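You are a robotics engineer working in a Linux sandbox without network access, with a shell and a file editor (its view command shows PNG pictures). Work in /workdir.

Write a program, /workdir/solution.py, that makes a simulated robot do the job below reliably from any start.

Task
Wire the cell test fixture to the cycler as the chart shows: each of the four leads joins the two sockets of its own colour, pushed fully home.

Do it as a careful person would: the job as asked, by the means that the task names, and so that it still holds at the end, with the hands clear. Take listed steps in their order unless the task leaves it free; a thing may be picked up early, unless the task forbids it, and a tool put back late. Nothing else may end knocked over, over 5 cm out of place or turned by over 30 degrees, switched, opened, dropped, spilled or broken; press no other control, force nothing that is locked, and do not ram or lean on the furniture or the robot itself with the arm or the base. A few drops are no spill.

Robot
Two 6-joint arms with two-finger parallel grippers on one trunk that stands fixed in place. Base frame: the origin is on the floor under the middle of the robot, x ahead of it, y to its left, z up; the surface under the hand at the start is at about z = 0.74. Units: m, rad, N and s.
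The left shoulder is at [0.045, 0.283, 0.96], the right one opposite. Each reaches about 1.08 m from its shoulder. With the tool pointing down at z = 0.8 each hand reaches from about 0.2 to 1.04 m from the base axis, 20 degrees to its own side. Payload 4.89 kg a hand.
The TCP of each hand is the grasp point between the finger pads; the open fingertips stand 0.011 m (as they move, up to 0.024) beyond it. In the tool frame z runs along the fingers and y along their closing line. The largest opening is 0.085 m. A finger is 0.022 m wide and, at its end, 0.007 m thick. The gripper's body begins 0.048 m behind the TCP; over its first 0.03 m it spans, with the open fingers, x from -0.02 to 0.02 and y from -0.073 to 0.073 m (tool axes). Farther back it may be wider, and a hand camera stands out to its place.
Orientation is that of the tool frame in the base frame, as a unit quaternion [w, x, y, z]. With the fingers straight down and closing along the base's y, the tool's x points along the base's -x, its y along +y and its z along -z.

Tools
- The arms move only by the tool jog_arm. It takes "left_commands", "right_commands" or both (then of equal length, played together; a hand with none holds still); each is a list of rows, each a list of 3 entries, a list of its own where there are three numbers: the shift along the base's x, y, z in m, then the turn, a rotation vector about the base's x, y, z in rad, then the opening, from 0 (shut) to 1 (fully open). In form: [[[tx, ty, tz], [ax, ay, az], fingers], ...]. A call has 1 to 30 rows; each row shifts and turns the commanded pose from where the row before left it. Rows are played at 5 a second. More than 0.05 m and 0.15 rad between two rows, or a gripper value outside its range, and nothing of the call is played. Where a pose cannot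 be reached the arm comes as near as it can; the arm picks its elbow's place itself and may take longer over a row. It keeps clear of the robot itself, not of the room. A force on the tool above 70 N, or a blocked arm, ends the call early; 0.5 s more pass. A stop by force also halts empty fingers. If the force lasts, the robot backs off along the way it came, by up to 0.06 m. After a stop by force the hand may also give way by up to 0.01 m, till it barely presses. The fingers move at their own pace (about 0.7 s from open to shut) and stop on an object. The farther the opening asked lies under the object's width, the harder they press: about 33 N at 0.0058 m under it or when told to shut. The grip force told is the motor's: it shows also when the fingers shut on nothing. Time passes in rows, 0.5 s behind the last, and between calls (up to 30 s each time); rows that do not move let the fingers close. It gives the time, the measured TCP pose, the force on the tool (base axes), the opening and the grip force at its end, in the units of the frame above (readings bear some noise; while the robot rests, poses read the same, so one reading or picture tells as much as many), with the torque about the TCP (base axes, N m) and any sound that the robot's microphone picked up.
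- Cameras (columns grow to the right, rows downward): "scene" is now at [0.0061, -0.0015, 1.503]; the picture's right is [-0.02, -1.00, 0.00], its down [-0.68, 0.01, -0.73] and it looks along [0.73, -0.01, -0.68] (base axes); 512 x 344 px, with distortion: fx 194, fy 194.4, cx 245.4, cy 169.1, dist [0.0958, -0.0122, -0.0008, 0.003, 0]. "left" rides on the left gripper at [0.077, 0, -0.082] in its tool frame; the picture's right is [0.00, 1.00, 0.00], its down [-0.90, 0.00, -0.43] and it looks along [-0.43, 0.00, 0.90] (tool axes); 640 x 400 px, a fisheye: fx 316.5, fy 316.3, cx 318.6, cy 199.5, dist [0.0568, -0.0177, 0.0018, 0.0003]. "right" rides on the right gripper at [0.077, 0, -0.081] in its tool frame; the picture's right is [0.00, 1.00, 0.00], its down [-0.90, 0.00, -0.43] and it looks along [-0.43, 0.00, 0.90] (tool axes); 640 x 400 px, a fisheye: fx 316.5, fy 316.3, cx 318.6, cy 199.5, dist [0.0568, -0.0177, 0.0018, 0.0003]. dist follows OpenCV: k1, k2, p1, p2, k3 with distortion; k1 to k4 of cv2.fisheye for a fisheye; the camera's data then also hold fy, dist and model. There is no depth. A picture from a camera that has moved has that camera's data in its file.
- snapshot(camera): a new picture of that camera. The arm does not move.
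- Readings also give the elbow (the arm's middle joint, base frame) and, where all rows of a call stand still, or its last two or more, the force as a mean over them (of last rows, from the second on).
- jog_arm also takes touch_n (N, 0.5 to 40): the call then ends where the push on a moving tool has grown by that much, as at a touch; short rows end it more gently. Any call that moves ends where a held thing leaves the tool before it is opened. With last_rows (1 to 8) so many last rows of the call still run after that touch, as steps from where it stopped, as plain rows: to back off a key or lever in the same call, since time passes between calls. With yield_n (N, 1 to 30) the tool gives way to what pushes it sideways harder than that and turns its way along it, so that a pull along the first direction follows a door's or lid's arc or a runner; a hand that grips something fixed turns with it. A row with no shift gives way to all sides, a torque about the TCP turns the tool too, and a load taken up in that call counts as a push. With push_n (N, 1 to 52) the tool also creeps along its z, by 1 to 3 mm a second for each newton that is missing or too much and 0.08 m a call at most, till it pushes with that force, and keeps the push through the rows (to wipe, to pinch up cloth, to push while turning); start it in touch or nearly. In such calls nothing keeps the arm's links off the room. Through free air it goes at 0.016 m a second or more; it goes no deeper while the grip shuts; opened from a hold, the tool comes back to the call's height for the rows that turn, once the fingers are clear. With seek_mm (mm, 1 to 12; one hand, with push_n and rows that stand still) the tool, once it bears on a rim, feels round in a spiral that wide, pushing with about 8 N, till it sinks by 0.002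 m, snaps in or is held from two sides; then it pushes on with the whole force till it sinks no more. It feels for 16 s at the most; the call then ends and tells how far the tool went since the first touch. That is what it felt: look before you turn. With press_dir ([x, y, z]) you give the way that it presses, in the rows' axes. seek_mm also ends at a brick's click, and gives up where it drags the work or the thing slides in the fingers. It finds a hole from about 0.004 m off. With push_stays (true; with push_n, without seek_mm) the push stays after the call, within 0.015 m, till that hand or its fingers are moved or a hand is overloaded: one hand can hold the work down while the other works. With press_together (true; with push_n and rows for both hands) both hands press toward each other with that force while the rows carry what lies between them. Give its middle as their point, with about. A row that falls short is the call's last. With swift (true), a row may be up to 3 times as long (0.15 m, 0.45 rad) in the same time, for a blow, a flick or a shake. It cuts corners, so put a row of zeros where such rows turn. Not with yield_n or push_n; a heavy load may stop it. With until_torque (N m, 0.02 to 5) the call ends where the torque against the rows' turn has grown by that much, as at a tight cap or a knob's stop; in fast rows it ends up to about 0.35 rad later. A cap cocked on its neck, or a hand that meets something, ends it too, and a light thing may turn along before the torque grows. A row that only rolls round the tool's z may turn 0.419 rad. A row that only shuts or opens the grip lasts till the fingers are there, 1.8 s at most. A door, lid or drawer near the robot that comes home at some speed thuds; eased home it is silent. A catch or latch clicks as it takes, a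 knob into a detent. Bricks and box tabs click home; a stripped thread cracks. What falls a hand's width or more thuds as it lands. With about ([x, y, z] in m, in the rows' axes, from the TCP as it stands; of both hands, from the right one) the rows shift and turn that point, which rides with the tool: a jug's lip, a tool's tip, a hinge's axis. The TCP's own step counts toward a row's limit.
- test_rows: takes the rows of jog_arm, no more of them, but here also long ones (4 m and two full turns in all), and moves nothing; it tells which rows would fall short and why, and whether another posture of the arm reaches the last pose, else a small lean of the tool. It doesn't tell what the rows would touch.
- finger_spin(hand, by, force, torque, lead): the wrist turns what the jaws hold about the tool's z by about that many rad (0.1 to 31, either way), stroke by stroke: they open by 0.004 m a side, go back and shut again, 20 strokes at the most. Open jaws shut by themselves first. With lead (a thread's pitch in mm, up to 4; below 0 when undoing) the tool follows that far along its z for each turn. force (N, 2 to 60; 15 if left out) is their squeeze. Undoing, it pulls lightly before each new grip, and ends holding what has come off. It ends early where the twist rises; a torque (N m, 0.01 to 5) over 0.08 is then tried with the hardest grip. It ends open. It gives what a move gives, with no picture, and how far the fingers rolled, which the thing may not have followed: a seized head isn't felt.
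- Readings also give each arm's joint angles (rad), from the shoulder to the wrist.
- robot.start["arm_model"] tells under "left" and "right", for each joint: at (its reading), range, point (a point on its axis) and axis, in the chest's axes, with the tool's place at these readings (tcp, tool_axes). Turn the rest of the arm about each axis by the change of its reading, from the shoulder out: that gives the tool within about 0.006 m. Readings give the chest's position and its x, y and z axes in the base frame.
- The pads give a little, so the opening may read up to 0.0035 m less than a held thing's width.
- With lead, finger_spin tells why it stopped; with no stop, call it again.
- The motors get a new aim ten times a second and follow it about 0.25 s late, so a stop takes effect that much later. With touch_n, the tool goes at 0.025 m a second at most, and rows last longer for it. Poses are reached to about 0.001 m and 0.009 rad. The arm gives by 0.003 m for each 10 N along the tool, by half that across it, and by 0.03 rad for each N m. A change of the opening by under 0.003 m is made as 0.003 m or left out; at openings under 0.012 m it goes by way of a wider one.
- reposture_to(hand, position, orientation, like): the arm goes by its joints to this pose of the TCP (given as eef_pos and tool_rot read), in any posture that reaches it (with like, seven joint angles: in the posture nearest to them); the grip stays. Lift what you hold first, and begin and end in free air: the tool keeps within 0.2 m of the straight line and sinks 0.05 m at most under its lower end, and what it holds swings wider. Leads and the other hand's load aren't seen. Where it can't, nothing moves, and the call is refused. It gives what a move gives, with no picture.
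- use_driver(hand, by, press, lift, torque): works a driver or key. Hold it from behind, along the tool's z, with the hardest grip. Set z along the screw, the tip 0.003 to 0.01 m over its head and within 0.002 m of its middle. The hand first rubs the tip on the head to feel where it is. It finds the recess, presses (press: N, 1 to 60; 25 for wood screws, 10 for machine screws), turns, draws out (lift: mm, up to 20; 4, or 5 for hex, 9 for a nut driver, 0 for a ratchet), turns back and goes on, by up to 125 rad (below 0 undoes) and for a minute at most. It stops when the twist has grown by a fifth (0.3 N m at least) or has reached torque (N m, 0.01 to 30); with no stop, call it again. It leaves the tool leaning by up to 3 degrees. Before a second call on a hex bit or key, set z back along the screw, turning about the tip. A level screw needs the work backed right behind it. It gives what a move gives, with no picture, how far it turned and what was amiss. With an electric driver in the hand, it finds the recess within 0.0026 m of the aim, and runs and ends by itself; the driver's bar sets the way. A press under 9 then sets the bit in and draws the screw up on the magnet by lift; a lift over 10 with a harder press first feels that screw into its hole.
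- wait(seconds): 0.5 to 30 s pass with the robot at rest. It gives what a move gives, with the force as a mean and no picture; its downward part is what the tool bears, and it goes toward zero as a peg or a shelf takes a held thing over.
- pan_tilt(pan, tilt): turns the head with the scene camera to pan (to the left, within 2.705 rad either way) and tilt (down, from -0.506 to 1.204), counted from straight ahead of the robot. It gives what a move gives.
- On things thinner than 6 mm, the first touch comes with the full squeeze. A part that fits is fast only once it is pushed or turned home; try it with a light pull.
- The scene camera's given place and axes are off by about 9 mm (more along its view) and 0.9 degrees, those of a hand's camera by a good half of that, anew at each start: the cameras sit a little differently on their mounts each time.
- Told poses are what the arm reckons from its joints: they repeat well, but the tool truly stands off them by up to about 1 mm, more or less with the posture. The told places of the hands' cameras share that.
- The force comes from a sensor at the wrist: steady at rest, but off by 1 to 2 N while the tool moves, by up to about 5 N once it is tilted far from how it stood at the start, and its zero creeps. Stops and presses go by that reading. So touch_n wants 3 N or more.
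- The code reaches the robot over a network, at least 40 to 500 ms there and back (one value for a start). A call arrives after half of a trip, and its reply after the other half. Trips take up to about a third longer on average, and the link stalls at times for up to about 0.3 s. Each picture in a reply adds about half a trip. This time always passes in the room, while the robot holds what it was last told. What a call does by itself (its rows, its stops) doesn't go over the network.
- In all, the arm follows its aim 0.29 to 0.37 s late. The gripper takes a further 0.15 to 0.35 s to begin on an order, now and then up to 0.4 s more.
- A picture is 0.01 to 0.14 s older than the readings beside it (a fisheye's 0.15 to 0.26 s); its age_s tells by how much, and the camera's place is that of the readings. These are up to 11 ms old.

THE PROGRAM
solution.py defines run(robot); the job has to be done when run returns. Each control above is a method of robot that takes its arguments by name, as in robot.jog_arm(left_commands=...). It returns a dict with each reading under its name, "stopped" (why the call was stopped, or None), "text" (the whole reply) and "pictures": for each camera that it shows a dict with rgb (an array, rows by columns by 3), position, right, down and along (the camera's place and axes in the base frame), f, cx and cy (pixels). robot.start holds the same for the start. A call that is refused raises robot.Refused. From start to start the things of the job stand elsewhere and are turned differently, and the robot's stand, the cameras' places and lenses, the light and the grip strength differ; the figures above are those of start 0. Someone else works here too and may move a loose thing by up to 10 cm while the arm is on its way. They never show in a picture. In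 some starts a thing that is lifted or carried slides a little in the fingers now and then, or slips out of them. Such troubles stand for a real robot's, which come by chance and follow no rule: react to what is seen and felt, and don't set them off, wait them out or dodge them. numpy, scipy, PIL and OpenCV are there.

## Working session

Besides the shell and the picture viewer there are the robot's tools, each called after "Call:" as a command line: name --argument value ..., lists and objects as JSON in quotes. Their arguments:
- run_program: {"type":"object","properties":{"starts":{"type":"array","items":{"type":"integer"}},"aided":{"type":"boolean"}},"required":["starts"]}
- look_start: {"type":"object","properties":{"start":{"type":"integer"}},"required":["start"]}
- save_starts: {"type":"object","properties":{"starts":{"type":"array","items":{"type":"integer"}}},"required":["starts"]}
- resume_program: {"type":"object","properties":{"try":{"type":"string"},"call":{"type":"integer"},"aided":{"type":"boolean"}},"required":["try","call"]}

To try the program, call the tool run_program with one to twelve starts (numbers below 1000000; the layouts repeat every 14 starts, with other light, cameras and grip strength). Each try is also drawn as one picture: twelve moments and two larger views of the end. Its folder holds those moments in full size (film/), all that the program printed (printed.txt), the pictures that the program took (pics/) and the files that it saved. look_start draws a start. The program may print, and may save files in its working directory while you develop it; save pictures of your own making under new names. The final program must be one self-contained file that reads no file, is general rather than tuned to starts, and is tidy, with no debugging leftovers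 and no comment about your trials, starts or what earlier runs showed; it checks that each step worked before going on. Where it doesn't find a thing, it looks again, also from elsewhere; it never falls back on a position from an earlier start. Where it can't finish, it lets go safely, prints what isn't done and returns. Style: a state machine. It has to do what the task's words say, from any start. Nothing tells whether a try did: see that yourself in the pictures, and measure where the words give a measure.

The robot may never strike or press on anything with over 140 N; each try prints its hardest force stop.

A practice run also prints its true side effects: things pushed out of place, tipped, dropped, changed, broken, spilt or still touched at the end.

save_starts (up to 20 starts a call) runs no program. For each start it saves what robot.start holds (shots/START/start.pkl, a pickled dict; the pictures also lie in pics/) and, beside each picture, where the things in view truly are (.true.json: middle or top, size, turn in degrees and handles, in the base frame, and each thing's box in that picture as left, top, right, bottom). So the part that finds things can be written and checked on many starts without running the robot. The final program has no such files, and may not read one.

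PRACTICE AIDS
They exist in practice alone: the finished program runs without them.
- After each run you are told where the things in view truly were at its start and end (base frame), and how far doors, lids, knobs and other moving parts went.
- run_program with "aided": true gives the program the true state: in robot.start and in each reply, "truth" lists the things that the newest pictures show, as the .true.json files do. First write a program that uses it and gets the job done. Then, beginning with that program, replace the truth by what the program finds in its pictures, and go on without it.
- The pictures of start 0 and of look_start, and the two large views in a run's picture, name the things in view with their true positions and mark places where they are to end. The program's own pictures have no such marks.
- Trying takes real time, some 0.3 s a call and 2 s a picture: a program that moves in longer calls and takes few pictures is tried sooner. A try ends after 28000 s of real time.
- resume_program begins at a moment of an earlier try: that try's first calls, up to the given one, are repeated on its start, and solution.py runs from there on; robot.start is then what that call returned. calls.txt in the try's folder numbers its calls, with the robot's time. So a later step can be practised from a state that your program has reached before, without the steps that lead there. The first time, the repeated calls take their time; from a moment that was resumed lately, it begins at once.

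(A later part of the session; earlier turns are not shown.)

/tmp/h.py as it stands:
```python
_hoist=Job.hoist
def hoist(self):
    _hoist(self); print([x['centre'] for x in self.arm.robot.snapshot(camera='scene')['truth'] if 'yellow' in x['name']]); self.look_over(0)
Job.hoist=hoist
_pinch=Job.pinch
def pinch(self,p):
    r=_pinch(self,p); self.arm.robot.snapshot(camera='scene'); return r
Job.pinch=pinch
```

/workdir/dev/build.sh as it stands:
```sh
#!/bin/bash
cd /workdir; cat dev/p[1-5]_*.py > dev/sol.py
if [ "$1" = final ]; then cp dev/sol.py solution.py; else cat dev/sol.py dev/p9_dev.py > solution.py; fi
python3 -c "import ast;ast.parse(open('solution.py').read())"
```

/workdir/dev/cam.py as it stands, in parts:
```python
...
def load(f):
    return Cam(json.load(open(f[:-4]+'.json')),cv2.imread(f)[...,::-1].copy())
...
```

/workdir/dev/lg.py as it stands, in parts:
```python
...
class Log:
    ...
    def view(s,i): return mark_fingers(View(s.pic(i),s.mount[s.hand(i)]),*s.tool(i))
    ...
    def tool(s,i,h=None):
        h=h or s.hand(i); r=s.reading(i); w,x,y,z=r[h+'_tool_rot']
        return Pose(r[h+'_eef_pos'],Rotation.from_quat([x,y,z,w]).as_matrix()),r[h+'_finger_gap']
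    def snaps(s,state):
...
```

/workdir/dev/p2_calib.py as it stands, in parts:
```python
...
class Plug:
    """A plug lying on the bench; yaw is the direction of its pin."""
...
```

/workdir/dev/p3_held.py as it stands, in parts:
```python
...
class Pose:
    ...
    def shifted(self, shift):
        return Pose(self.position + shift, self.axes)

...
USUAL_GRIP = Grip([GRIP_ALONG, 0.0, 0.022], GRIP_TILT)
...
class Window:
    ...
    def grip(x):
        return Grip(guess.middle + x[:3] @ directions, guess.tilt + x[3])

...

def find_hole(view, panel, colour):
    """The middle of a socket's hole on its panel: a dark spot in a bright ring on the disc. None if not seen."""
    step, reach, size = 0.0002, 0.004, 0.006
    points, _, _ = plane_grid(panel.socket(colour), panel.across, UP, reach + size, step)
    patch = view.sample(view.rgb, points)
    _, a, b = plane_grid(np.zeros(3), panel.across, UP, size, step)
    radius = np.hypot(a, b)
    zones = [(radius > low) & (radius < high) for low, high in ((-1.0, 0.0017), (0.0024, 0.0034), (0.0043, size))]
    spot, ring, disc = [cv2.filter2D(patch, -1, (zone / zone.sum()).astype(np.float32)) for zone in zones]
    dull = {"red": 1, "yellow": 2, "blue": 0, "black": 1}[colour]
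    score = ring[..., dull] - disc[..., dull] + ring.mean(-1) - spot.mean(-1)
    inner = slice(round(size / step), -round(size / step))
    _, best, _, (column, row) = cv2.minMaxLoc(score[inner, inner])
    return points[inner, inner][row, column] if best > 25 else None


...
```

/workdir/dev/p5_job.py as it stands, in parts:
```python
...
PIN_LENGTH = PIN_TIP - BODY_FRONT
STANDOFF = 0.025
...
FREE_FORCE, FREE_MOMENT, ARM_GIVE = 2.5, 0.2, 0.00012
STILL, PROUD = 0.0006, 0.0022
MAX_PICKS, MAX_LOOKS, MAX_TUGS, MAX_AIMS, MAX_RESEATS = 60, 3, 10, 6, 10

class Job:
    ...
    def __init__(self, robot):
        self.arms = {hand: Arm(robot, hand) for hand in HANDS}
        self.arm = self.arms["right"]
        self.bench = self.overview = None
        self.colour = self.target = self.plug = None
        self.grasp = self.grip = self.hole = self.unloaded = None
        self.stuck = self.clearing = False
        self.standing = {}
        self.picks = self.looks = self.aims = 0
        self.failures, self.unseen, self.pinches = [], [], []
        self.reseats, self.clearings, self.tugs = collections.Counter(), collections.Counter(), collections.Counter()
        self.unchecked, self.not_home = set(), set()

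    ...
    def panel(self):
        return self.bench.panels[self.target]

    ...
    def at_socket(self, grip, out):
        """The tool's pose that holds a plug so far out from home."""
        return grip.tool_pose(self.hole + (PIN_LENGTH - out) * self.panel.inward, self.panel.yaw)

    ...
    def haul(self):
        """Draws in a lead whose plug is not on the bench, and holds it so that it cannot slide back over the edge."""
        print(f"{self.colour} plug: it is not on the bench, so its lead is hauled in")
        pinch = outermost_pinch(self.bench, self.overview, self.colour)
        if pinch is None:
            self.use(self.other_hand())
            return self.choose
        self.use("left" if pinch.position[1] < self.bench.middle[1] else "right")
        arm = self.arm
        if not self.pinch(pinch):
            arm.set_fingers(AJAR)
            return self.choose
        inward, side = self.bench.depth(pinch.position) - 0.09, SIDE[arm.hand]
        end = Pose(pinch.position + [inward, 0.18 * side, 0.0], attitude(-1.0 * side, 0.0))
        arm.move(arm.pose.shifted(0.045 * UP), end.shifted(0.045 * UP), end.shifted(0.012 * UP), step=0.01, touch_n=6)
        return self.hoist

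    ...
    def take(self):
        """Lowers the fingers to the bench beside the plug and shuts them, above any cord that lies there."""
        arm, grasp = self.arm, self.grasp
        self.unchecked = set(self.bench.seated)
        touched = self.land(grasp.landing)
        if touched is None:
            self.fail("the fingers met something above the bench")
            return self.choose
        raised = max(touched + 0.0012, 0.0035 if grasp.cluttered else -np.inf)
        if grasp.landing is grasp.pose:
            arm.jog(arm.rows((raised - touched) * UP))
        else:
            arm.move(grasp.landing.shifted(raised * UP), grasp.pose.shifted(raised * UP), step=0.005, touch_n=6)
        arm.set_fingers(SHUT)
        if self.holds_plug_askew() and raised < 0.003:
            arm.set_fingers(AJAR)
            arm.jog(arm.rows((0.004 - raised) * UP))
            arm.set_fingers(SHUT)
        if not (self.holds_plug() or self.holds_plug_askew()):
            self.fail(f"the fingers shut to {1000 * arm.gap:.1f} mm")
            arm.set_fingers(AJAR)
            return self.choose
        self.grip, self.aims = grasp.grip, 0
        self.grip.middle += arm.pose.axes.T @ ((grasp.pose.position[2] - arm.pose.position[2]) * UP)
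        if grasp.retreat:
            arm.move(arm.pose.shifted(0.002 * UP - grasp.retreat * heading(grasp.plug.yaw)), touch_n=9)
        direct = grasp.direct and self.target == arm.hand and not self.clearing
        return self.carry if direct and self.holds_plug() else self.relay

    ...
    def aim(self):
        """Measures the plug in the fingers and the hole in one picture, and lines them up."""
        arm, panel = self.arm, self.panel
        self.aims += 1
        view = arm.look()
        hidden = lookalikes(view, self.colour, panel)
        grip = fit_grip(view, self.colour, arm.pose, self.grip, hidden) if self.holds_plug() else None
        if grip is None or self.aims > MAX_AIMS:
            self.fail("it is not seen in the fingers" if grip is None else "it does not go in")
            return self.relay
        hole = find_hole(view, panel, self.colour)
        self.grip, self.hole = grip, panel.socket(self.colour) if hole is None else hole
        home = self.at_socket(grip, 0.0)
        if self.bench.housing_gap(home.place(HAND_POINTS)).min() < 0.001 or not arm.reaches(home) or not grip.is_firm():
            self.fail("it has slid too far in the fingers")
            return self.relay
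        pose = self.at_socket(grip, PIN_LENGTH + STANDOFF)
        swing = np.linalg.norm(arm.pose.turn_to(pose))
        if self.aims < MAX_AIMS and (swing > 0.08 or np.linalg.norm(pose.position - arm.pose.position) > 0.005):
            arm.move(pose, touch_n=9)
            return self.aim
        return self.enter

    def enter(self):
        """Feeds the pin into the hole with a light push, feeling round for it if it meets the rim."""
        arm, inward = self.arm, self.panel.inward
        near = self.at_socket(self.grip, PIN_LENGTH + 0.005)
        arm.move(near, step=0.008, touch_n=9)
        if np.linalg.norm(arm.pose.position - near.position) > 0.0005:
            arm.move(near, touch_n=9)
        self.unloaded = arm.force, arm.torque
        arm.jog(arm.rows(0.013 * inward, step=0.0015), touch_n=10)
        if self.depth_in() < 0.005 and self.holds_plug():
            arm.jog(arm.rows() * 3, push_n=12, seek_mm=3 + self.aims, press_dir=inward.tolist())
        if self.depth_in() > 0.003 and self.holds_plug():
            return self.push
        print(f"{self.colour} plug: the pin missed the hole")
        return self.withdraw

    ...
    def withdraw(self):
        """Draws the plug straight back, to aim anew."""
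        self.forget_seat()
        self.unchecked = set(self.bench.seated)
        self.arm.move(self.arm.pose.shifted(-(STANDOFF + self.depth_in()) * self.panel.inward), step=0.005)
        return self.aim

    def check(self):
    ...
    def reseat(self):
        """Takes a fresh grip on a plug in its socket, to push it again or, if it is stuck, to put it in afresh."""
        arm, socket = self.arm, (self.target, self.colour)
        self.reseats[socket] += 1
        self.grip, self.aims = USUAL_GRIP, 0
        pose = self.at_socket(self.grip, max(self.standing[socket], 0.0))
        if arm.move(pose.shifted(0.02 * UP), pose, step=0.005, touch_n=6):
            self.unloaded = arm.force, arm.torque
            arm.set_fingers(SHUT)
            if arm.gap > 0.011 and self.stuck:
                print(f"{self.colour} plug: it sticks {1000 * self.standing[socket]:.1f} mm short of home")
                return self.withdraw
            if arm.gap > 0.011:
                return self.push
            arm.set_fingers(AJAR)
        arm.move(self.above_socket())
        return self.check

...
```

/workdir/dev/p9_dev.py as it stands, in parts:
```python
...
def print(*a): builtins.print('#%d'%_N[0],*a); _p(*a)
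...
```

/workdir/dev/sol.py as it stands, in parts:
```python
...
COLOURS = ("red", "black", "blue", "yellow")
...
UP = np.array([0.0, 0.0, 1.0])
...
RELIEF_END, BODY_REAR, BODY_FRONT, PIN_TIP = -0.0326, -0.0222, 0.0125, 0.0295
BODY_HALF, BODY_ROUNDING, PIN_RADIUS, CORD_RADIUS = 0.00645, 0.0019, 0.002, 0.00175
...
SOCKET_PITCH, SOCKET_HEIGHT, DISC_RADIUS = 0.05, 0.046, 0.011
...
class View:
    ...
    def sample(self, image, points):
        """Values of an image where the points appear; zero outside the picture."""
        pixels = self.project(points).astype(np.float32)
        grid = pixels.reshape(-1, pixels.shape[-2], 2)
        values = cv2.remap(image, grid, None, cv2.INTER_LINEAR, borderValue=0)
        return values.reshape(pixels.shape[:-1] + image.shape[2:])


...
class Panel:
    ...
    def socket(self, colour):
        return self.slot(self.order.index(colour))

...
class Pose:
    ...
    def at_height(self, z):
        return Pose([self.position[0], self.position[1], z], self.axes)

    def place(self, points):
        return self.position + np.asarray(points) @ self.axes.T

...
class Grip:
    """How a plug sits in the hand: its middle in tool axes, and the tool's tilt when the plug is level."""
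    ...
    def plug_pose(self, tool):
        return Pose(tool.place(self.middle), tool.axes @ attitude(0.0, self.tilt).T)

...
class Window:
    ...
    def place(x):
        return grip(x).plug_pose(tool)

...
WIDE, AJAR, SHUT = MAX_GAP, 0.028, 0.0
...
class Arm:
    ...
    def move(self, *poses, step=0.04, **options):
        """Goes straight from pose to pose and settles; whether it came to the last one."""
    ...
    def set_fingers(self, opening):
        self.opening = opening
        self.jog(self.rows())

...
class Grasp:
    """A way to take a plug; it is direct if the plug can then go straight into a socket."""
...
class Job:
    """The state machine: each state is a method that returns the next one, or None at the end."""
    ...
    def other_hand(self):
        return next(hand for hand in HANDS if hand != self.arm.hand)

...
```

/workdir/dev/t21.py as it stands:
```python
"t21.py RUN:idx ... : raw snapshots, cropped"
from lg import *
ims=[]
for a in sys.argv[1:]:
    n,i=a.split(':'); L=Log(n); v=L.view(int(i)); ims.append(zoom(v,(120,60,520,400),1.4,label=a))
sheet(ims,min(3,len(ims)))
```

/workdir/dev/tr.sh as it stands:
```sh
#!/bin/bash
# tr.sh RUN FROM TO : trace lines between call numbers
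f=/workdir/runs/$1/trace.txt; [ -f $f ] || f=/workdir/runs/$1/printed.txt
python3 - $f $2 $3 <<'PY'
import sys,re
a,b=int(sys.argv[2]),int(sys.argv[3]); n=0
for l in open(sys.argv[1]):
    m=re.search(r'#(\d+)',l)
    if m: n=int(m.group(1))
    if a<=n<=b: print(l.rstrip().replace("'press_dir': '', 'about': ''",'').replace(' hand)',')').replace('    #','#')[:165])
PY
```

View /workdir/view/a.png

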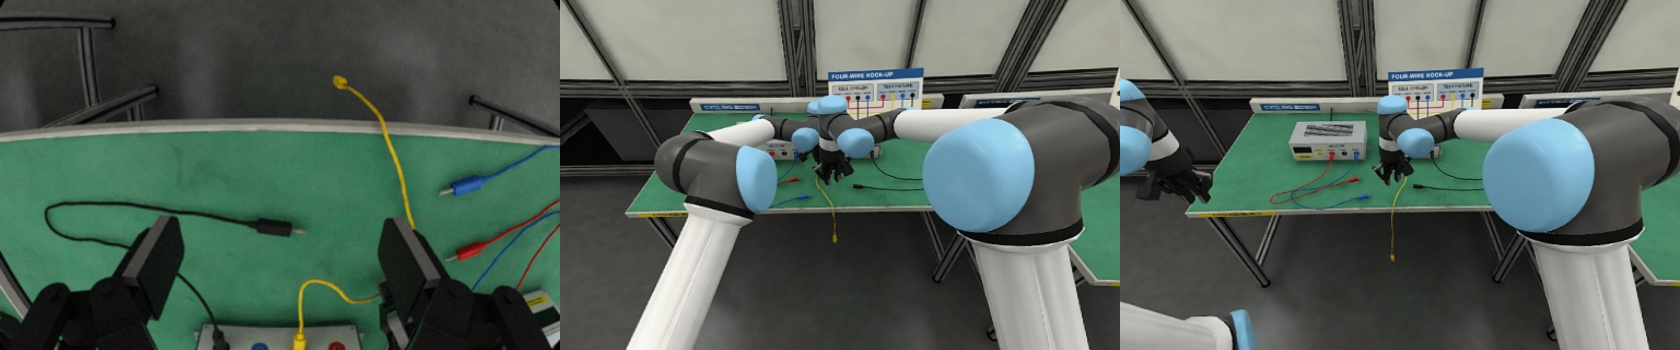

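```bash
cd /workdir; python3 - <<'EOF'
import pickle
L=pickle.load(open('runs/022_start702/log.pkl','rb'))
for i in (23,25): print(i,L[i][0],L[i][2]['right_eef_pos'],L[i][2]['stopped'],[l[:300] for l in L[i][2]['text'].split('\n') if l.split(':')[0] not in L[i][2]])
EOF
sed -i 's/attitude(-1.0 \* side, 0.0))/attitude(1.4 * side, -0.65))/' dev/p5_job.py; cd dev; python3 res.py 019_start702 149 choose < /tmp/h.py
```

```text
23 jog_arm [0.6269, -0.1062, 0.8933] None []
25 jog_arm [0.6429, -0.0126, 0.8775] None []
```

Call:
resume_program --try "019_start702" --call 149 --aided true

```text
start 702: the program ran to its end; ended at 473 s after 39 calls; force stops 0; side effects: none; picture: runs/023_start702/film.png
truly, at the start (base frame, m): blue test lead middle [0.656, 0.265, 0.742]; blue banana plug middle [0.675, 0.087, 0.746], turned -167.0 degrees; blue banana plug middle [0.718, 0.097, 0.746], turned -167.0 degrees; red test lead middle [0.76, 0.257, 0.743]; red banana plug middle [0.78, 0.079, 0.746], turned -166.0 degrees; red banana plug middle [0.823, 0.09, 0.746], turned -166.0 degrees; yellow test lead middle [0.651, -0.306, 0.742]; yellow banana plug middle [0.667, -0.128, 0.746], turned -12.0 degrees; yellow banana plug middle [0.71, -0.138, 0.746], turned -12.0 degrees; black test lead middle [0.755, -0.312, 0.743]; black banana plug middle [0.759, -0.133, 0.746], turned -8.0 degrees; black banana plug middle [0.802, -0.14, 0.746], turned -8.0 degrees
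truly, at the end (base frame, m): blue test lead middle [0.703, 0.238, 0.75]; blue banana plug middle [0.675, 0.087, 0.746], turned -163.0 degrees; blue banana plug middle [0.882, 0.13, 0.786], turned -90.0 degrees; red test lead middle [0.726, 0.305, 0.75]; red banana plug middle [0.77, 0.13, 0.746], turned -160.0 degrees; red banana plug middle [0.882, 0.23, 0.786], turned -90.0 degrees; yellow test lead middle [0.769, -0.148, 0.764]; yellow banana plug middle [0.745, -0.09, 0.746], turned -57.0 degrees; yellow banana plug middle [0.882, -0.08, 0.786], turned -90.0 degrees; black test lead middle [0.744, -0.28, 0.749]; black banana plug middle [0.722, -0.106, 0.746], turned -9.0 degrees; black banana plug middle [0.882, -0.18, 0.786], turned -90.0 degrees
#14 yellow plug: it is not on the bench, so its lead is hauled in
#36 [[0.769, -0.148, 0.764], [0.745, -0.09, 0.746], [0.882, -0.08, 0.786]]
{'take': 0, 'relay': 0, 'aim': 0, 'withdraw': 0, 'reseat': 0, 'tug': 1} seeks 0
```

```bash
cd /workdir; dev/build.sh; cp dev/sol.py dev/sol_v024.py
cat >> solution.py <<'EOF'
_carry=Job.carry
def carry(self):
    n={0.0:4,-0.05:6,0.1:5,0.05:7}[min((0.0,-0.05,0.1,0.05),key=lambda y:abs(y-self.bench.middle[1]))]
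    if len(self.bench.seated)==n and not getattr(self,'dropped',0):
        self.dropped=1; p=self.arm.pose; X=self.bench.middle[0]-0.37; src=self.bench.panels[self.other_hand()].socket(self.colour)[1]
        self.arm.move(p.at_height(.84), Pose([X,src,.84],p.axes), Pose([X,src,.76],p.axes),touch_n=9)
        self.arm.set_fingers(AJAR); print('EXPERIMENT: dropped',self.colour)
        return self.choose
    return _carry(self)
Job.carry=carry
EOF
```

```text
(no output)
```

Call:
run_program --starts '[710,707,706,711]' --aided true

```text
start 710: the program ran to its end; ended at 733 s after 316 calls; force stops 0; side effects: none; picture: runs/024_start710/film.png
truly, at the start (base frame, m): blue test lead middle [0.584, 0.3, 0.74]; blue banana plug middle [0.615, 0.124, 0.746], turned -163.0 degrees; blue banana plug middle [0.657, 0.137, 0.746], turned -163.0 degrees; red test lead middle [0.712, 0.216, 0.743]; red banana plug middle [0.653, 0.045, 0.746], turned 177.0 degrees; red banana plug middle [0.697, 0.043, 0.746], turned 177.0 degrees; yellow test lead middle [0.583, -0.346, 0.739]; yellow banana plug middle [0.615, -0.17, 0.746], turned -17.0 degrees; yellow banana plug middle [0.657, -0.184, 0.746], turned -17.0 degrees; black test lead middle [0.753, -0.209, 0.743]; black banana plug middle [0.702, -0.047, 0.746], turned 25.0 degrees; black banana plug middle [0.742, -0.028, 0.746], turned 25.0 degrees
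truly, at the end (base frame, m): blue test lead middle [0.706, -0.026, 0.758]; blue banana plug middle [0.832, 0.08, 0.786], turned -90.0 degrees; red test lead middle [0.673, 0.062, 0.755]; red banana plug middle [0.832, -0.08, 0.786], turned -90.0 degrees; red banana plug middle [0.832, 0.18, 0.786], turned -90.0 degrees; yellow test lead middle [0.714, 0.012, 0.774]; yellow banana plug middle [0.832, 0.23, 0.786], turned -130.0 degrees; yellow banana plug middle [0.832, -0.13, 0.786], turned -90.0 degrees; black test lead middle [0.7, -0.061, 0.759]; black banana plug middle [0.832, 0.13, 0.786], turned -89.0 degrees
#149 EXPERIMENT: dropped yellow
#163 yellow plug: it is not on the bench, so its lead is hauled in
#316 All four leads are plugged in and pushed home.
{'take': 9, 'relay': 0, 'aim': 8, 'withdraw': 0, 'reseat': 9, 'tug': 1} seeks 1

start 707: the program ran to its end; ended at 619 s after 302 calls; force stops 0; side effects: none; picture: runs/024_start707/film.png
truly, at the start (base frame, m): blue test lead middle [0.675, 0.255, 0.742]; blue banana plug middle [0.631, 0.081, 0.746], turned 172.0 degrees; blue banana plug middle [0.675, 0.077, 0.746], turned 175.0 degrees; red test lead middle [0.737, 0.225, 0.743]; red banana plug middle [0.732, 0.047, 0.746], turned -175.0 degrees; red banana plug middle [0.776, 0.05, 0.746], turned -175.0 degrees; yellow test lead middle [0.693, -0.407, 0.742]; yellow banana plug middle [0.618, -0.245, 0.746], turned 17.0 degrees; yellow banana plug middle [0.66, -0.232, 0.746], turned 17.0 degrees; black test lead middle [0.751, -0.343, 0.743]; black banana plug middle [0.702, -0.172, 0.746], turned 9.0 degrees; black banana plug middle [0.745, -0.165, 0.746], turned 9.0 degrees
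truly, at the end (base frame, m): blue test lead middle [0.671, -0.092, 0.758]; blue banana plug middle [0.832, -0.23, 0.786], turned -90.0 degrees; blue banana plug middle [0.832, 0.03, 0.786], turned -90.0 degrees; red test lead middle [0.67, 0.007, 0.758]; red banana plug middle [0.832, -0.13, 0.786], turned -90.0 degrees; red banana plug middle [0.832, 0.13, 0.786], turned -90.0 degrees; yellow test lead middle [0.688, -0.005, 0.757]; yellow banana plug middle [0.832, 0.18, 0.786], turned -90.0 degrees; black test lead middle [0.687, -0.103, 0.758]; black banana plug middle [0.832, 0.08, 0.786], turned -90.0 degrees; black banana plug middle [0.832, -0.28, 0.786], turned -90.0 degrees
#217 EXPERIMENT: dropped black
#252 red plug: the fingers met something above the bench
#302 All four leads are plugged in and pushed home.
{'take': 10, 'relay': 0, 'aim': 8, 'withdraw': 0, 'reseat': 10, 'tug': 0} seeks 1

start 706: the program ran to its end; ended at 1001 s after 442 calls; force stops 0; side effects: none; picture: runs/024_start706/film.png
truly, at the start (base frame, m): blue test lead middle [0.68, 0.385, 0.742]; blue banana plug middle [0.618, 0.217, 0.746], turned 167.0 degrees; blue banana plug middle [0.661, 0.207, 0.746], turned 167.0 degrees; red test lead middle [0.797, 0.361, 0.743]; red banana plug middle [0.747, 0.19, 0.746], turned 169.0 degrees; red banana plug middle [0.79, 0.182, 0.746], turned 169.0 degrees; yellow test lead middle [0.626, -0.051, 0.742]; yellow banana plug middle [0.669, 0.122, 0.746], turned -21.0 degrees; yellow banana plug middle [0.71, 0.106, 0.746], turned -21.0 degrees; black test lead middle [0.759, -0.19, 0.743]; black banana plug middle [0.697, -0.023, 0.746], turned 13.0 degrees; black banana plug middle [0.74, -0.013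, 0.746], turned 13.0 degrees
truly, at the end (base frame, m): blue test lead middle [0.787, 0.038, 0.781]; blue banana plug middle [0.832, -0.08, 0.786], turned -90.0 degrees; blue banana plug middle [0.832, 0.18, 0.786], turned -89.0 degrees; red test lead middle [0.687, 0.135, 0.758]; red banana plug middle [0.832, 0.28, 0.786], turned -90.0 degrees; red banana plug middle [0.83, 0.02, 0.786], turned -90.0 degrees; yellow test lead middle [0.786, 0.175, 0.778]; yellow banana plug middle [0.832, 0.33, 0.786], turned 90.0 degrees; yellow banana plug middle [0.832, -0.03, 0.786], turned -90.0 degrees; black test lead middle [0.687, 0.047, 0.759]; black banana plug middle [0.832, 0.23, 0.786], turned -90.0 degrees; black banana plug middle [0.832, -0.13, 0.786], turned -90.0 degrees
#193 EXPERIMENT: dropped yellow
#207 yellow plug: it is not on the bench, so its lead is hauled in
#258 black plug: it sticks 2.6 mm short of home
#277 black plug: it sticks 2.3 mm short of home
#341 red plug: it does not lie free, so it is drawn out by its cord
#351 red plug: it does not lie free, so it is drawn out by its cord
#361 red plug: it does not lie free, so it is drawn out by its cord
#442 All four leads are plugged in and pushed home.
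{'take': 10, 'relay': 1, 'aim': 10, 'withdraw': 2, 'reseat': 18, 'tug': 4} seeks 0

start 711: the program ran to its end; ended at 692 s after 345 calls; force stops 0; side effects: none; picture: runs/024_start711/film.png
truly, at the start (base frame, m): blue test lead middle [0.726, 0.195, 0.742]; blue banana plug middle [0.678, 0.022, 0.746], turned 172.0 degrees; blue banana plug middle [0.722, 0.017, 0.746], turned 174.0 degrees; red test lead middle [0.763, 0.194, 0.744]; red banana plug middle [0.782, 0.018, 0.746], turned -170.0 degrees; red banana plug middle [0.825, 0.026, 0.746], turned -166.0 degrees; yellow test lead middle [0.684, -0.301, 0.742]; yellow banana plug middle [0.658, -0.124, 0.746], turned 1.0 degrees; yellow banana plug middle [0.702, -0.123, 0.746], turned 1.0 degrees; black test lead middle [0.868, -0.331, 0.743]; black banana plug middle [0.799, -0.167, 0.746], turned 16.0 degrees; black banana plug middle [0.841, -0.155, 0.746], turned 16.0 degrees
truly, at the end (base frame, m): blue test lead middle [0.723, -0.085, 0.757]; blue banana plug middle [0.882, 0.03, 0.786], turned -90.0 degrees; red test lead middle [0.72, 0.004, 0.759]; red banana plug middle [0.882, -0.13, 0.786], turned -90.0 degrees; red banana plug middle [0.882, 0.13, 0.786], turned -90.0 degrees; yellow test lead middle [0.736, -0.024, 0.761]; yellow banana plug middle [0.882, 0.18, 0.786], turned -90.0 degrees; black test lead middle [0.76, -0.101, 0.759]; black banana plug middle [0.882, -0.28, 0.786], turned -90.0 degrees; black banana plug middle [0.882, 0.08, 0.786], turned -89.0 degrees
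#222 EXPERIMENT: dropped black
#257 red plug: the fingers met something above the bench
#260 red plug: it does not lie free, so it is drawn out by its cord
#345 All four leads are plugged in and pushed home.
{'take': 11, 'relay': 1, 'aim': 8, 'withdraw': 0, 'reseat': 12, 'tug': 1} seeks 0
```

```bash
cd /workdir; grep -E "check.*(red right|black left)" runs/024_start706/trace.txt; grep -n "survey" runs/024_start706/trace.txt; dev/tr.sh 024_start706 372 412 | cut -c1-140; cd dev; python3 - <<'EOF'
from lg import *
L=Log('024_start706')
for i,col,tg,_ in L.snaps('check'):
    T=[x for x in L.log[i][2].get('truth',[]) if x['name']==col+' banana plug' and abs(x['centre'][1]-L.panels[tg].socket(col)[1])<.01]
    m=re.search(r'\[check #%d\].* out (\S+)'%i,L.text); print(i,col,tg,m.group(1),[x['centre'][0] for x in T],end=' | ')
EOF
```

```text
  [check #249] black left out 2.6
  [check #256] black left out 2.6
  [check #268] black left out 1.8
  [check #275] black left out 2.3
  [check #287] black left out 1.7
  [check #294] black left out 2.6
  [check #302] black left out -0.6
  [check #311] black left out -0.0
  [check #390] red right out 0.9
  [check #397] red right out 0.8
  [check #437] black left out -0.3
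1:  [survey #26] [(array([845.3, 254.7, 786.8]), np.float64(-0.04)), (array([845.1, -55. , 786.5]), np.float64(0.1))]
  [choose #372] red right->right at [768.7 193.3] yaw -5 sc 1.07 | along -8 twist 0 tilt 11 lean 0 cost 8.1 clut 1 land 10 retreat 35
  [approach #374] red right->right at [768.7 193.3] yaw -5 sc 1.13 | along -8 twist 0 tilt 11 lean 0 cost 9.2 clut 1 land 10 retreat 35
#376 872s r touch=4 [0.7673, 0.1937, 0.7655] [-1.5, -0.6, 0.2] 0.0275 row 9 (right): touch
#377 874s r touch=6 [0.7574, 0.1944, 0.7712] [-1.0, -0.3, -1.1] 0.0275
#379 878s r touch=9 [0.7223, 0.1976, 0.7731] [-0.9, 0.0, -0.9] 0.0127
  [take #379] grip [-6.7  0.  25.8] tilt 11.0 gap 12.7
#380 890s r touch=9 [0.779, 0.0199, 0.8106] [-1.6, 0.3, -0.7] 0.0127
  [carry #380]
  [aim #381] grip [-6.   0.1 26.2] tilt 11.1 gap 12.7 hole [0. 0. 0.]
#382 893s r touch=9 [0.7995, 0.0206, 0.8111] [-1.9, 0.6, -1.1] 0.0127
#383 895s r touch=9 [0.7995, 0.0197, 0.8108] [-2.1, 0.5, -1.3] 0.0127
#384 897s r touch=10 [0.8103, 0.0197, 0.8109] [-5.8, 1.7, -2.6] 0.0127
  [enter #384] depth 5.6
#385 899s r push_=22 [0.817, 0.0199, 0.8106] [-15.6, -0.2, 1.3] [-0.08, -0.04, -0.02] tilt 10.8 0.0127
#386 901s r push_=30 [0.8203, 0.0202, 0.811] [-24.2, -2.4, 2.5] [-0.11, 0.13, -0.12] tilt 10.3 0.0127
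#387 903s r push_=30 [0.8211, 0.0198, 0.8112] [-29.4, -1.6, 0.8] [-0.12, 0.28, -0.08] tilt 9.8 0.0127
  [push #389] depth 22.3
  [check #390] red right out 0.9
#391 910s r touch=6 [0.8196, 0.02, 0.8066] [-1.8, 0.2, -0.5] 0.0275
  [reseat #392]
#393 914s r push_=22 [0.8199, 0.02, 0.8071] [-24.5, -5.5, 2.4] [-0.12, -0.17, -0.16] tilt 10.2 0.0132
#394 916s r push_=30 [0.8198, 0.0201, 0.8067] [-30.2, -4.6, 4.1] [-0.12, 0.13, -0.15] tilt 11.0 0.0132
  [push #396] depth 22.4
  [check #397] red right out 0.8
  [choose #397]
  [inspect #398]
  [check #399] black right out -0.7
#400 926s r touch=6 [0.8209, -0.1297, 0.807] [-1.4, 0.0, -0.7] 0.0275
  [reseat #401]
#402 929s r push_=22 [0.8212, -0.13, 0.8073] [-21.8, -1.1, 4.3] [-0.07, -0.14, -0.05] tilt 10.4 0.0127
#403 931s r push_=30 [0.8213, -0.13, 0.8075] [-30.6, -2.6, 4.2] [-0.11, 0.02, -0.07] tilt 9.9 0.0127
  [push #405] depth 22.4
  [check #406] black right out -1.0
  [choose #406]
  [inspect #407]
  [check #408] blue right out -0.3
#409 941s r touch=6 [0.8214, -0.0803, 0.8061] [-1.4, 0.1, -0.5] 0.0275
  [reseat #410]
#411 944s r push_=22 [0.8218, -0.0801, 0.8064] [-22.1, -1.8, 2.3] [-0.07, -0.1, -0.07] tilt 10.3 0.0127
#412 946s r push_=30 [0.8219, -0.08, 0.8065] [-30.9, -3.5, 4.5] [-0.11, 0.02, -0.07] tilt 10.0 0.0127
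47 red left -0.6 [0.832] | 55 red left -0.4 [0.832] | 90 black right -0.5 [0.832] | 98 black right -0.0 [0.832] | 118 yellow right -0.5 [0.832] | 125 yellow right -0.5 [0.832] | 146 blue left -0.5 [0.832] | 153 blue left -1.0 [0.832] | 174 blue right -0.6 [0.832] | 181 blue right -1.0 [0.832] | 249 black left 2.6 [0.829] | 256 black left 2.6 [0.829] | 268 black left 1.8 [0.83] | 275 black left 2.3 [0.829] | 287 black left 1.7 [0.83] | 294 black left 2.6 [0.829] | 302 black left -0.6 [0.832] | 311 black left -0.0 [0.832] | 331 yellow left -0.3 [0.832] | 338 yellow left -0.5 [0.832] | 390 red right 0.9 [0.83] | 397 red right 0.8 [0.83] | 399 black right -0.7 [0.832] | 406 black right -1.0 [0.832] | 408 blue right -0.3 [0.832] | 415 blue right -0.6 [0.832] | 417 yellow right 0.1 [0.832] | 425 yellow right -0.7 [0.832] | 432 yellow right -1.2 [0.832] | 435 blue left -0.5 [0.832] | 437 black left -0.3 [0.832] | 439 red left -0.0 [0.832] | 441 yellow left -0.1 [0.832] | 
```

```bash
cd /workdir; dev/tr.sh 024_start706 238 311 | grep -v "touch=" | cut -c1-130;  cd dev; python3 t21.py 024_start706:390 024_start706:256 024_start706:311
```

```text
  [carry #238]
  [aim #239] grip [-6.9 -0.3 25.7] tilt 11.2 gap 13.2 hole [0.  0.2 0. ]
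  [enter #242] depth 6.1
#243 592s l push_=22 [0.817, 0.2299, 0.8108] [-14.8, 2.1, 2.6] [0.08, 0.27, 0.14] tilt 10.3 0.0127
#244 593s l push_=30 [0.8203, 0.2298, 0.8114] [-27.4, 0.4, 5.0] [0.03, 0.52, 0.14] tilt 9.6 0.0127
#245 595s l push_=30 [0.8205, 0.2298, 0.8116] [-31.0, 0.7, 3.9] [0.04, 0.55, 0.14] tilt 9.5 0.0127
#246 597s l push_=30 [0.8201, 0.2299, 0.8109] [-28.1, 0.8, 2.6] [0.02, 0.63, 0.14] tilt 10.6 0.0132
  [push #248] depth 22.2
  [check #249] black left out 2.6
  [reseat #251]
#252 608s l push_=22 [0.8204, 0.2302, 0.8075] [-20.5, 1.5, 4.2] [0.1, 0.22, 0.14] tilt 10.1 0.0132
#253 610s l push_=30 [0.8203, 0.23, 0.8072] [-29.4, 3.2, 5.9] [0.09, 0.46, 0.18] tilt 10.7 0.0132
  [push #255] depth 23.1
  [check #256] black left out 2.6
black plug: it sticks 2.6 mm short of home
  [reseat #258]
  [withdraw #259]
  [aim #260] grip [-7.4 -0.6 22.2] tilt 11.5 gap 13.2 hole [0. 0. 0.]
  [enter #262] depth 6.2
#263 630s l push_=22 [0.817, 0.2298, 0.8072] [-14.4, -0.2, 2.4] [-0.02, 0.27, 0.02] tilt 11.2 0.0127
#264 632s l push_=30 [0.8205, 0.2297, 0.8074] [-28.9, 0.4, 6.6] [0.02, 0.36, 0.07] tilt 10.8 0.0127
#265 634s l push_=30 [0.8206, 0.2297, 0.8075] [-29.4, 0.7, 5.6] [-0.01, 0.44, 0.06] tilt 10.6 0.0127
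  [push #267] depth 22.3
  [check #268] black left out 1.8
  [reseat #270]
#271 645s l push_=22 [0.821, 0.2297, 0.8086] [-21.0, 3.1, 6.1] [0.08, 0.29, 0.16] tilt 10.0 0.0132
#272 646s l push_=30 [0.8211, 0.2298, 0.8085] [-28.6, 3.5, 5.8] [0.07, 0.46, 0.12] tilt 9.4 0.0132
  [push #274] depth 22.7
  [check #275] black left out 2.3
black plug: it sticks 2.3 mm short of home
  [reseat #277]
  [withdraw #278]
  [aim #279] grip [-7.  -0.2 22.4] tilt 11.0 gap 13.2 hole [ 0.   0.2 -0.2]
  [enter #281] depth 6.1
#282 667s l push_=22 [0.818, 0.2299, 0.8075] [-16.0, -0.2, 3.3] [0.05, 0.21, 0.05] tilt 10.6 0.0127
#283 668s l push_=30 [0.8208, 0.2296, 0.8078] [-29.1, 2.5, 5.3] [0.12, 0.37, 0.16] tilt 10.0 0.0127
#284 670s l push_=30 [0.8209, 0.2297, 0.8077] [-29.3, 1.0, 5.2] [0.05, 0.37, 0.09] tilt 10.0 0.0127
  [push #286] depth 22.1
  [check #287] black left out 1.7
  [reseat #289]
#290 681s l push_=22 [0.8205, 0.2299, 0.8071] [-20.3, 1.0, 3.8] [0.05, 0.38, 0.08] tilt 9.9 0.0127
#291 683s l push_=30 [0.8207, 0.2298, 0.8074] [-28.5, 2.6, 6.1] [0.06, 0.53, 0.13] tilt 9.6 0.0127
  [push #293] depth 23.6
  [check #294] black left out 2.6
  [reseat #296]
#297 694s l push_=22 [0.8226, 0.2298, 0.8069] [-19.6, 0.7, 4.1] [0.02, 0.29, 0.05] tilt 10.4 0.0127
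#298 696s l push_=30 [0.8228, 0.2297, 0.8069] [-29.8, 3.1, 5.7] [0.09, 0.35, 0.1] tilt 10.1 0.0127
#299 698s l push_=30 [0.8226, 0.2298, 0.8065] [-29.6, 0.5, 4.6] [0.11, 0.43, 0.07] tilt 10.8 0.0127
  [push #301] depth 22.7
  [check #302] black left out -0.6
  [reseat #304]
#305 709s l push_=22 [0.8222, 0.2302, 0.8075] [-22.5, 1.1, 3.8] [0.06, 0.39, 0.03] tilt 9.8 0.0127
#306 712s l push_=30 [0.824, 0.2299, 0.8079] [-24.7, 1.9, 4.0] [-0.01, 0.49, -0.04] tilt 9.3 0.0132
#307 714s l push_=30 [0.8259, 0.2297, 0.809] [-29.5, 1.2, 6.0] [0.08, 0.5, -0.08] tilt 9.5 0.0132
#308 716s l push_=30 [0.8262, 0.2297, 0.809] [-29.1, 1.2, 6.3] [0.05, 0.55, -0.08] tilt 9.4 0.0132
  [push #310] depth 21.4
  [check #311] black left out -0.0
```

View /workdir/view/a.png

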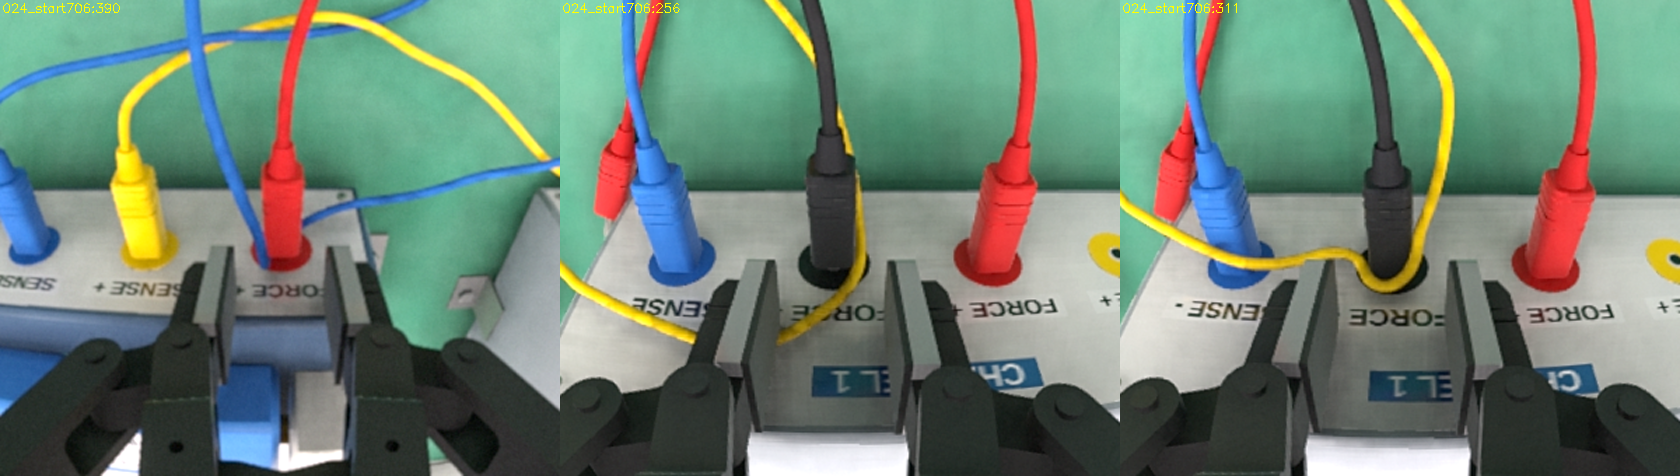

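```bash
cd /workdir; python3 - <<'EOF'
import re,glob,numpy as np,collections
allv=[];res=[]
for d in sorted(glob.glob('runs/01[5-8]_*')+glob.glob('runs/024_*')):
    t=open(d+'/trace.txt').read(); o=[]
    for h in ('left','right'):
        v=[(m.group(2),float(m.group(3)),m.group(1)) for m in re.finditer(r'\[check #(\d+)\] (\w+) %s out (\S+)'%h,t) if m.group(3)!='nan']
        a=np.array([x[1] for x in v]); med=np.median(a); allv+=list(a); res+=[(x[0],x[1]-med) for x in v]
        o.append('%s med %.1f'%(h[0],med)+''.join(' %s#%s:%.1f'%(c[:3],i,x) for c,x,i in v if x-med>0.9 or x>0.4))
    print(d[-12:],' | '.join(o))
print(np.percentile(allv,[1,10,50,90,97,99]))
for c in ('red','black','blue','yellow'): a=np.array([x for k,x in res if k==c]); print(c,np.percentile(a,[2,16,50,84,95]).round(2))
EOF
```

```text
015_start283 l med -0.7 | r med -0.5
015_start287 l med -0.6 | r med -0.4
015_start288 l med -0.5 | r med -0.4
015_start290 l med -0.7 | r med -0.6
016_start281 l med -0.7 | r med -0.4
016_start289 l med -0.9 | r med -0.8
016_start293 l med -0.3 | r med -0.8 blu#414:3.0
016_start428 l med -0.6 | r med -0.6
017_start561 l med -0.8 | r med -0.6
017_start563 l med -0.8 | r med -0.9
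017_start567 l med -0.8 | r med -0.7
017_start568 l med -0.8 | r med -0.9
017_start569 l med -0.4 | r med -0.9
017_start573 l med -0.9 | r med -0.5
018_start560 l med -0.8 | r med -0.7
018_start562 l med -0.7 | r med -0.5
018_start564 l med -0.2 red#309:0.5 | r med -0.9
018_start565 l med -1.1 | r med -0.7
018_start566 l med -0.6 | r med -0.4
018_start570 l med -0.7 | r med -0.6
018_start571 l med -1.1 | r med -0.7
018_start572 l med -0.7 | r med -1.1
018_start577 l med -0.5 | r med -0.5
018_start581 l med -0.6 | r med -0.6
018_start583 l med -1.0 | r med -0.9
024_start706 l med -0.2 bla#249:2.6 bla#256:2.6 bla#268:1.8 bla#275:2.3 bla#287:1.7 bla#294:2.6 | r med -0.5 red#390:0.9 red#397:0.8
024_start707 l med -0.9 | r med -0.2
024_start710 l med -0.9 | r med -0.6
024_start711 l med -0.2 | r med -0.5
[-1.5   -1.1   -0.7   -0.1    0.1    0.899]
red [-0.64 -0.3   0.    0.25  0.6 ]
black [-0.65 -0.4  -0.05  0.27  0.47]
blue [-0.67 -0.3   0.    0.3   0.65]
yellow [-0.62 -0.18  0.05  0.5   0.64]
```

```bash
cd /workdir/dev; python3 t21.py 024_start706:381 024_start706:239 024_start706:260 024_start706:374 016_start293:414 024_start706:279; grep -E "check.*blue right" ../runs/016_start293/trace.txt | tr '\n' ' '
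```

```text
  [check #189] blue right out -0.8   [check #196] blue right out -0.9   [check #414] blue right out 3.0   [check #421] blue right out -0.8   [check #428] blue right out -1.1 
```

View /workdir/view/a.png

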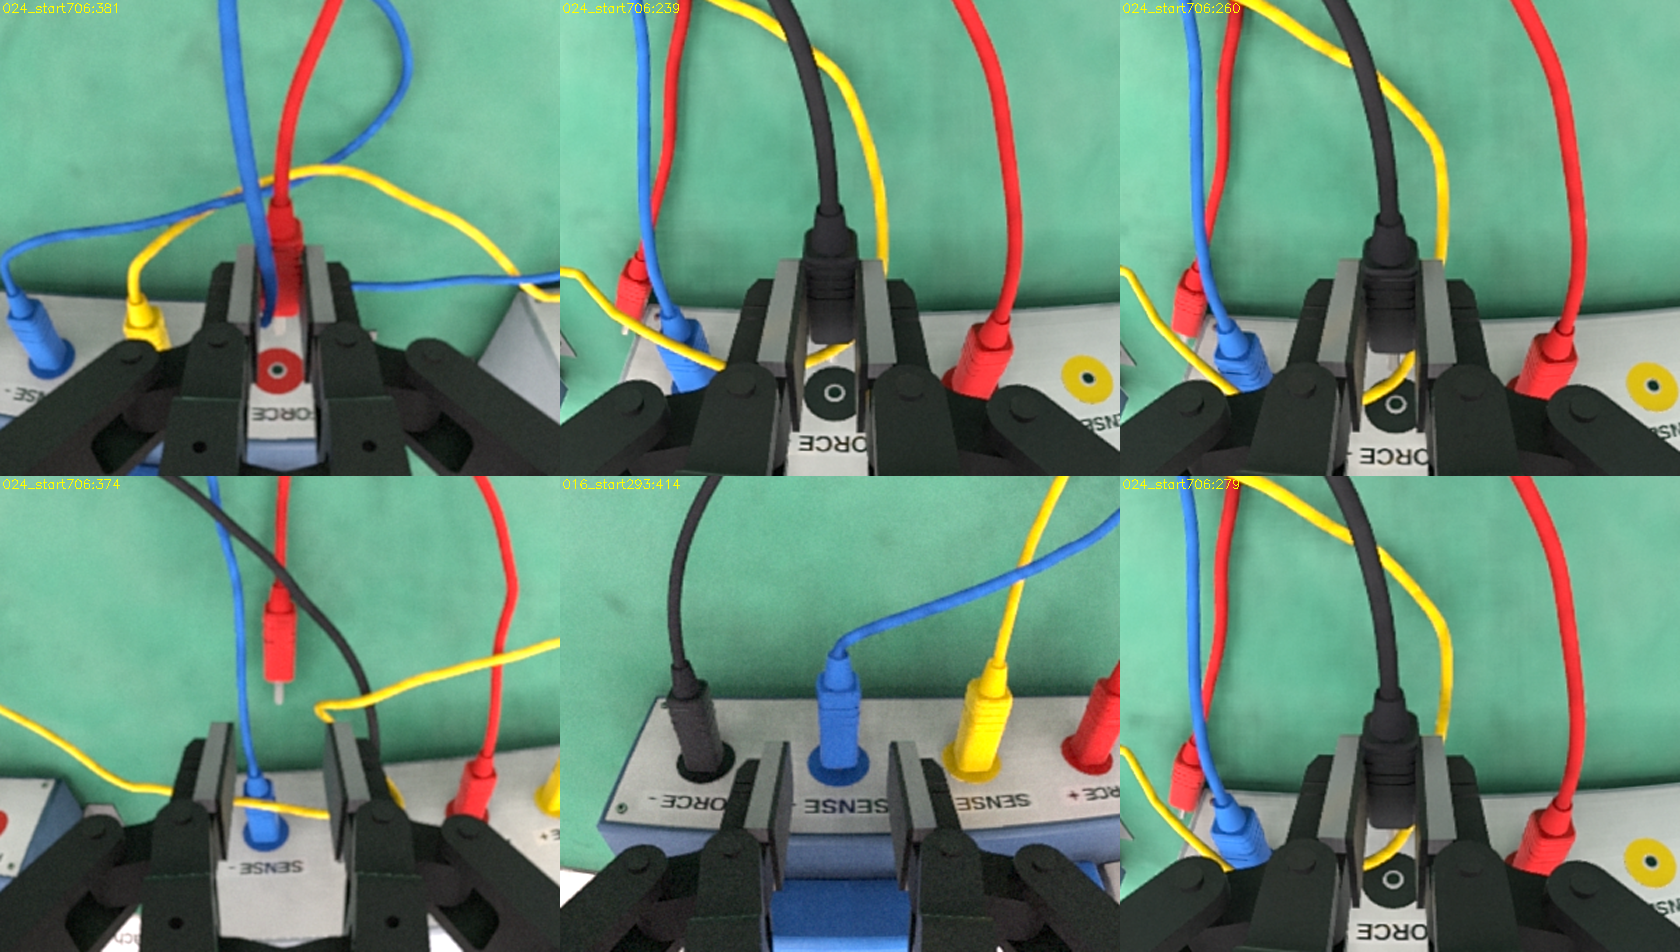

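```bash
cd /workdir/dev; cat > t26.py <<'EOF'
from lg import *
import glob,os
from multiprocessing import Pool
def one(name):
    L=Log(name); out=[]
    for i,col,tg,_ in L.snaps('aim'):
        m=re.search(r'\[aim #(%d|%d)\] grip \[(.*?)\] tilt ([-\d.]+)'%(i,i+1),L.text)
        if not m: continue
        g=Grip(np.array(m.group(2).split(),float)/1000,np.radians(float(m.group(3)))); v=L.view(i); pp=g.plug_pose(L.tool(i)[0])
        a,b=np.meshgrid(np.linspace(BODY_FRONT,PIN_TIP+.008,20),np.linspace(-.006,.006,13)); P=pp.place(np.stack([a,b,0*a],-1))
        s={c:v.sample(v.maps[c],P).mean() for c in COLOURS if c!=col}; k=max(s,key=s.get)
        out.append((s[k],name[-12:],i,col,k))
    return out
names=[os.path.basename(d) for d in sorted(glob.glob('/workdir/runs/01[5-8]_*')+glob.glob('/workdir/runs/024_*'))]
with Pool(2) as p: R=sum(p.map(one,names),[])
R.sort(reverse=True); print(len(R)); print('\n'.join('%.2f %s:%d %s by %s'%r for r in R[:24]))
EOF
python3 t26.py
```

```text
237
0.39 024_start706:279 black by yellow
0.32 024_start706:260 black by yellow
0.31 024_start706:239 black by yellow
0.11 018_start572:189 yellow by blue
0.11 024_start706:381 red by blue
0.08 017_start573:257 red by yellow
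0.06 016_start428:258 red by yellow
0.06 016_start289:455 red by yellow
0.06 024_start707:96 blue by black
0.06 018_start577:236 red by yellow
0.06 018_start562:232 red by yellow
0.05 016_start293:246 red by yellow
0.05 017_start561:257 red by blue
0.05 024_start707:153 yellow by black
0.05 016_start293:37 black by yellow
0.05 018_start583:38 red by yellow
0.05 016_start289:38 red by yellow
0.05 015_start290:65 red by yellow
0.04 017_start568:104 blue by yellow
0.04 017_start568:219 black by yellow
0.04 015_start288:77 red by yellow
0.04 024_start707:264 red by yellow
0.04 016_start293:181 blue by yellow
0.04 017_start568:77 red by yellow
```

```bash
cd /workdir && python3 - <<'EOF'
p='dev/p3_held.py'; s=open(p).read()
s=s.replace('''def find_hole(view''','''def cord_at_pin(view, colour, plug):
    """Whether another lead's cord lies by the pin of a held plug, where it would be pinched against the socket."""
    along, across = np.meshgrid(np.linspace(BODY_FRONT, PIN_TIP + 0.008, 20), np.linspace(-0.006, 0.006, 13))
    points = plug.place(np.stack([along, across, np.zeros_like(along)], -1))
    return any(view.sample(view.maps[other], points).mean() > 0.09 for other in COLOURS if other != colour)


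def find_hole(view''')
open(p,'w').write(s)
p='dev/p5_job.py'; s=open(p).read()
s=s.replace("STILL, PROUD = 0.0006, 0.0022","STILL, PROUD = 0.0006, 0.00055")
s=s.replace("MAX_PICKS, MAX_LOOKS, MAX_TUGS, MAX_AIMS, MAX_RESEATS = 60, 3, 10, 6, 10","MAX_PICKS, MAX_LOOKS, MAX_TUGS, MAX_AIMS, MAX_RAKES, MAX_RESEATS = 60, 3, 10, 6, 3, 12")
s=s.replace("        self.reseats, self.clearings, self.tugs = collections.Counter(), collections.Counter(), collections.Counter()\n",
"        self.reseats, self.rakes, self.clearings, self.tugs = (collections.Counter() for _ in range(4))\n")
s=s.replace('''        pose = self.at_socket(grip, PIN_LENGTH + STANDOFF)
        swing''','''        if cord_at_pin(view, self.colour, grip.plug_pose(arm.pose)) and self.rakes[self.colour] < MAX_RAKES:
            print(f"{self.colour} plug: another cord is in its way")
            return self.rake
        pose = self.at_socket(grip, PIN_LENGTH + STANDOFF)
        swing''')
s=s.replace('''    def enter(self):''','''    def rake(self):
        """Sweeps cords from before the socket with the plug, which is then laid down to shed any that it carries."""
        self.rakes[self.colour] += 1
        near, far = self.at_socket(self.grip, PIN_LENGTH + 0.003), self.at_socket(self.grip, PIN_LENGTH + 0.07)
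        way = [pose.shifted(rise * UP) for pose, rise in ((far, 0.035), (near, 0.035), (near, -0.02), (far, -0.02))]
        self.arm.move(*way, step=0.015, touch_n=9)
        return self.relay

    def enter(self):''')
s=s.replace('''        """Draws the plug straight back, to aim anew."""''','''        """Draws the plug straight back, to aim anew; one that stuck short of home may have pinched a cord."""''')
s=s.replace('''step=0.005)
        return self.aim
''','''step=0.005)
        return self.rake if self.stuck else self.aim
''')
s=s.replace("        self.grip, self.aims = grasp.grip, 0\n","        self.grip, self.aims, self.stuck = grasp.grip, 0, False\n")
s=s.replace('''        self.grip, self.aims = USUAL_GRIP, 0
''','''        beneath = self.hole - 0.1 * self.panel.inward - (SOCKET_HEIGHT - BODY_HALF) * UP
        self.grasp, self.grip, self.aims = Grasp(Plug(self.colour, beneath, self.panel.yaw, 1.0), self.bench.z), USUAL_GRIP, 0
''')
open(p,'w').write(s)
EOF
grep -E "\[(choose|tug|haul|hoist)" runs/024_start706/trace.txt | cut -c1-60 | sed -n 6,24p; cd dev; python3 res.py 024_start706 228 choose </dev/null; grep -n "hoist" ../runs/024_start706/trace.txt
```

```text
  [choose #157] blue right->right at [619.2 215.3] yaw -92 s
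  [choose #185] yellow left->left at [669.7 123.8] yaw 70 sc
  [choose #196] 
  [choose #200] 
  [choose #204] 
  [tug #207] 
  [haul #214] 
  [hoist #226] 
  [choose #230] black left->left at [697.7 -24.2] yaw 103 sc
  [choose #314] yellow left->left at [703.2  41.8] yaw -95 s
  [choose #341] 
  [tug #348] 
  [choose #351] 
  [tug #358] 
  [choose #361] 
  [tug #368] 
  [choose #372] red right->right at [768.7 193.3] yaw -5 sc 
  [choose #397] 
  [choose #406] 
143:  [hoist #226] 
```

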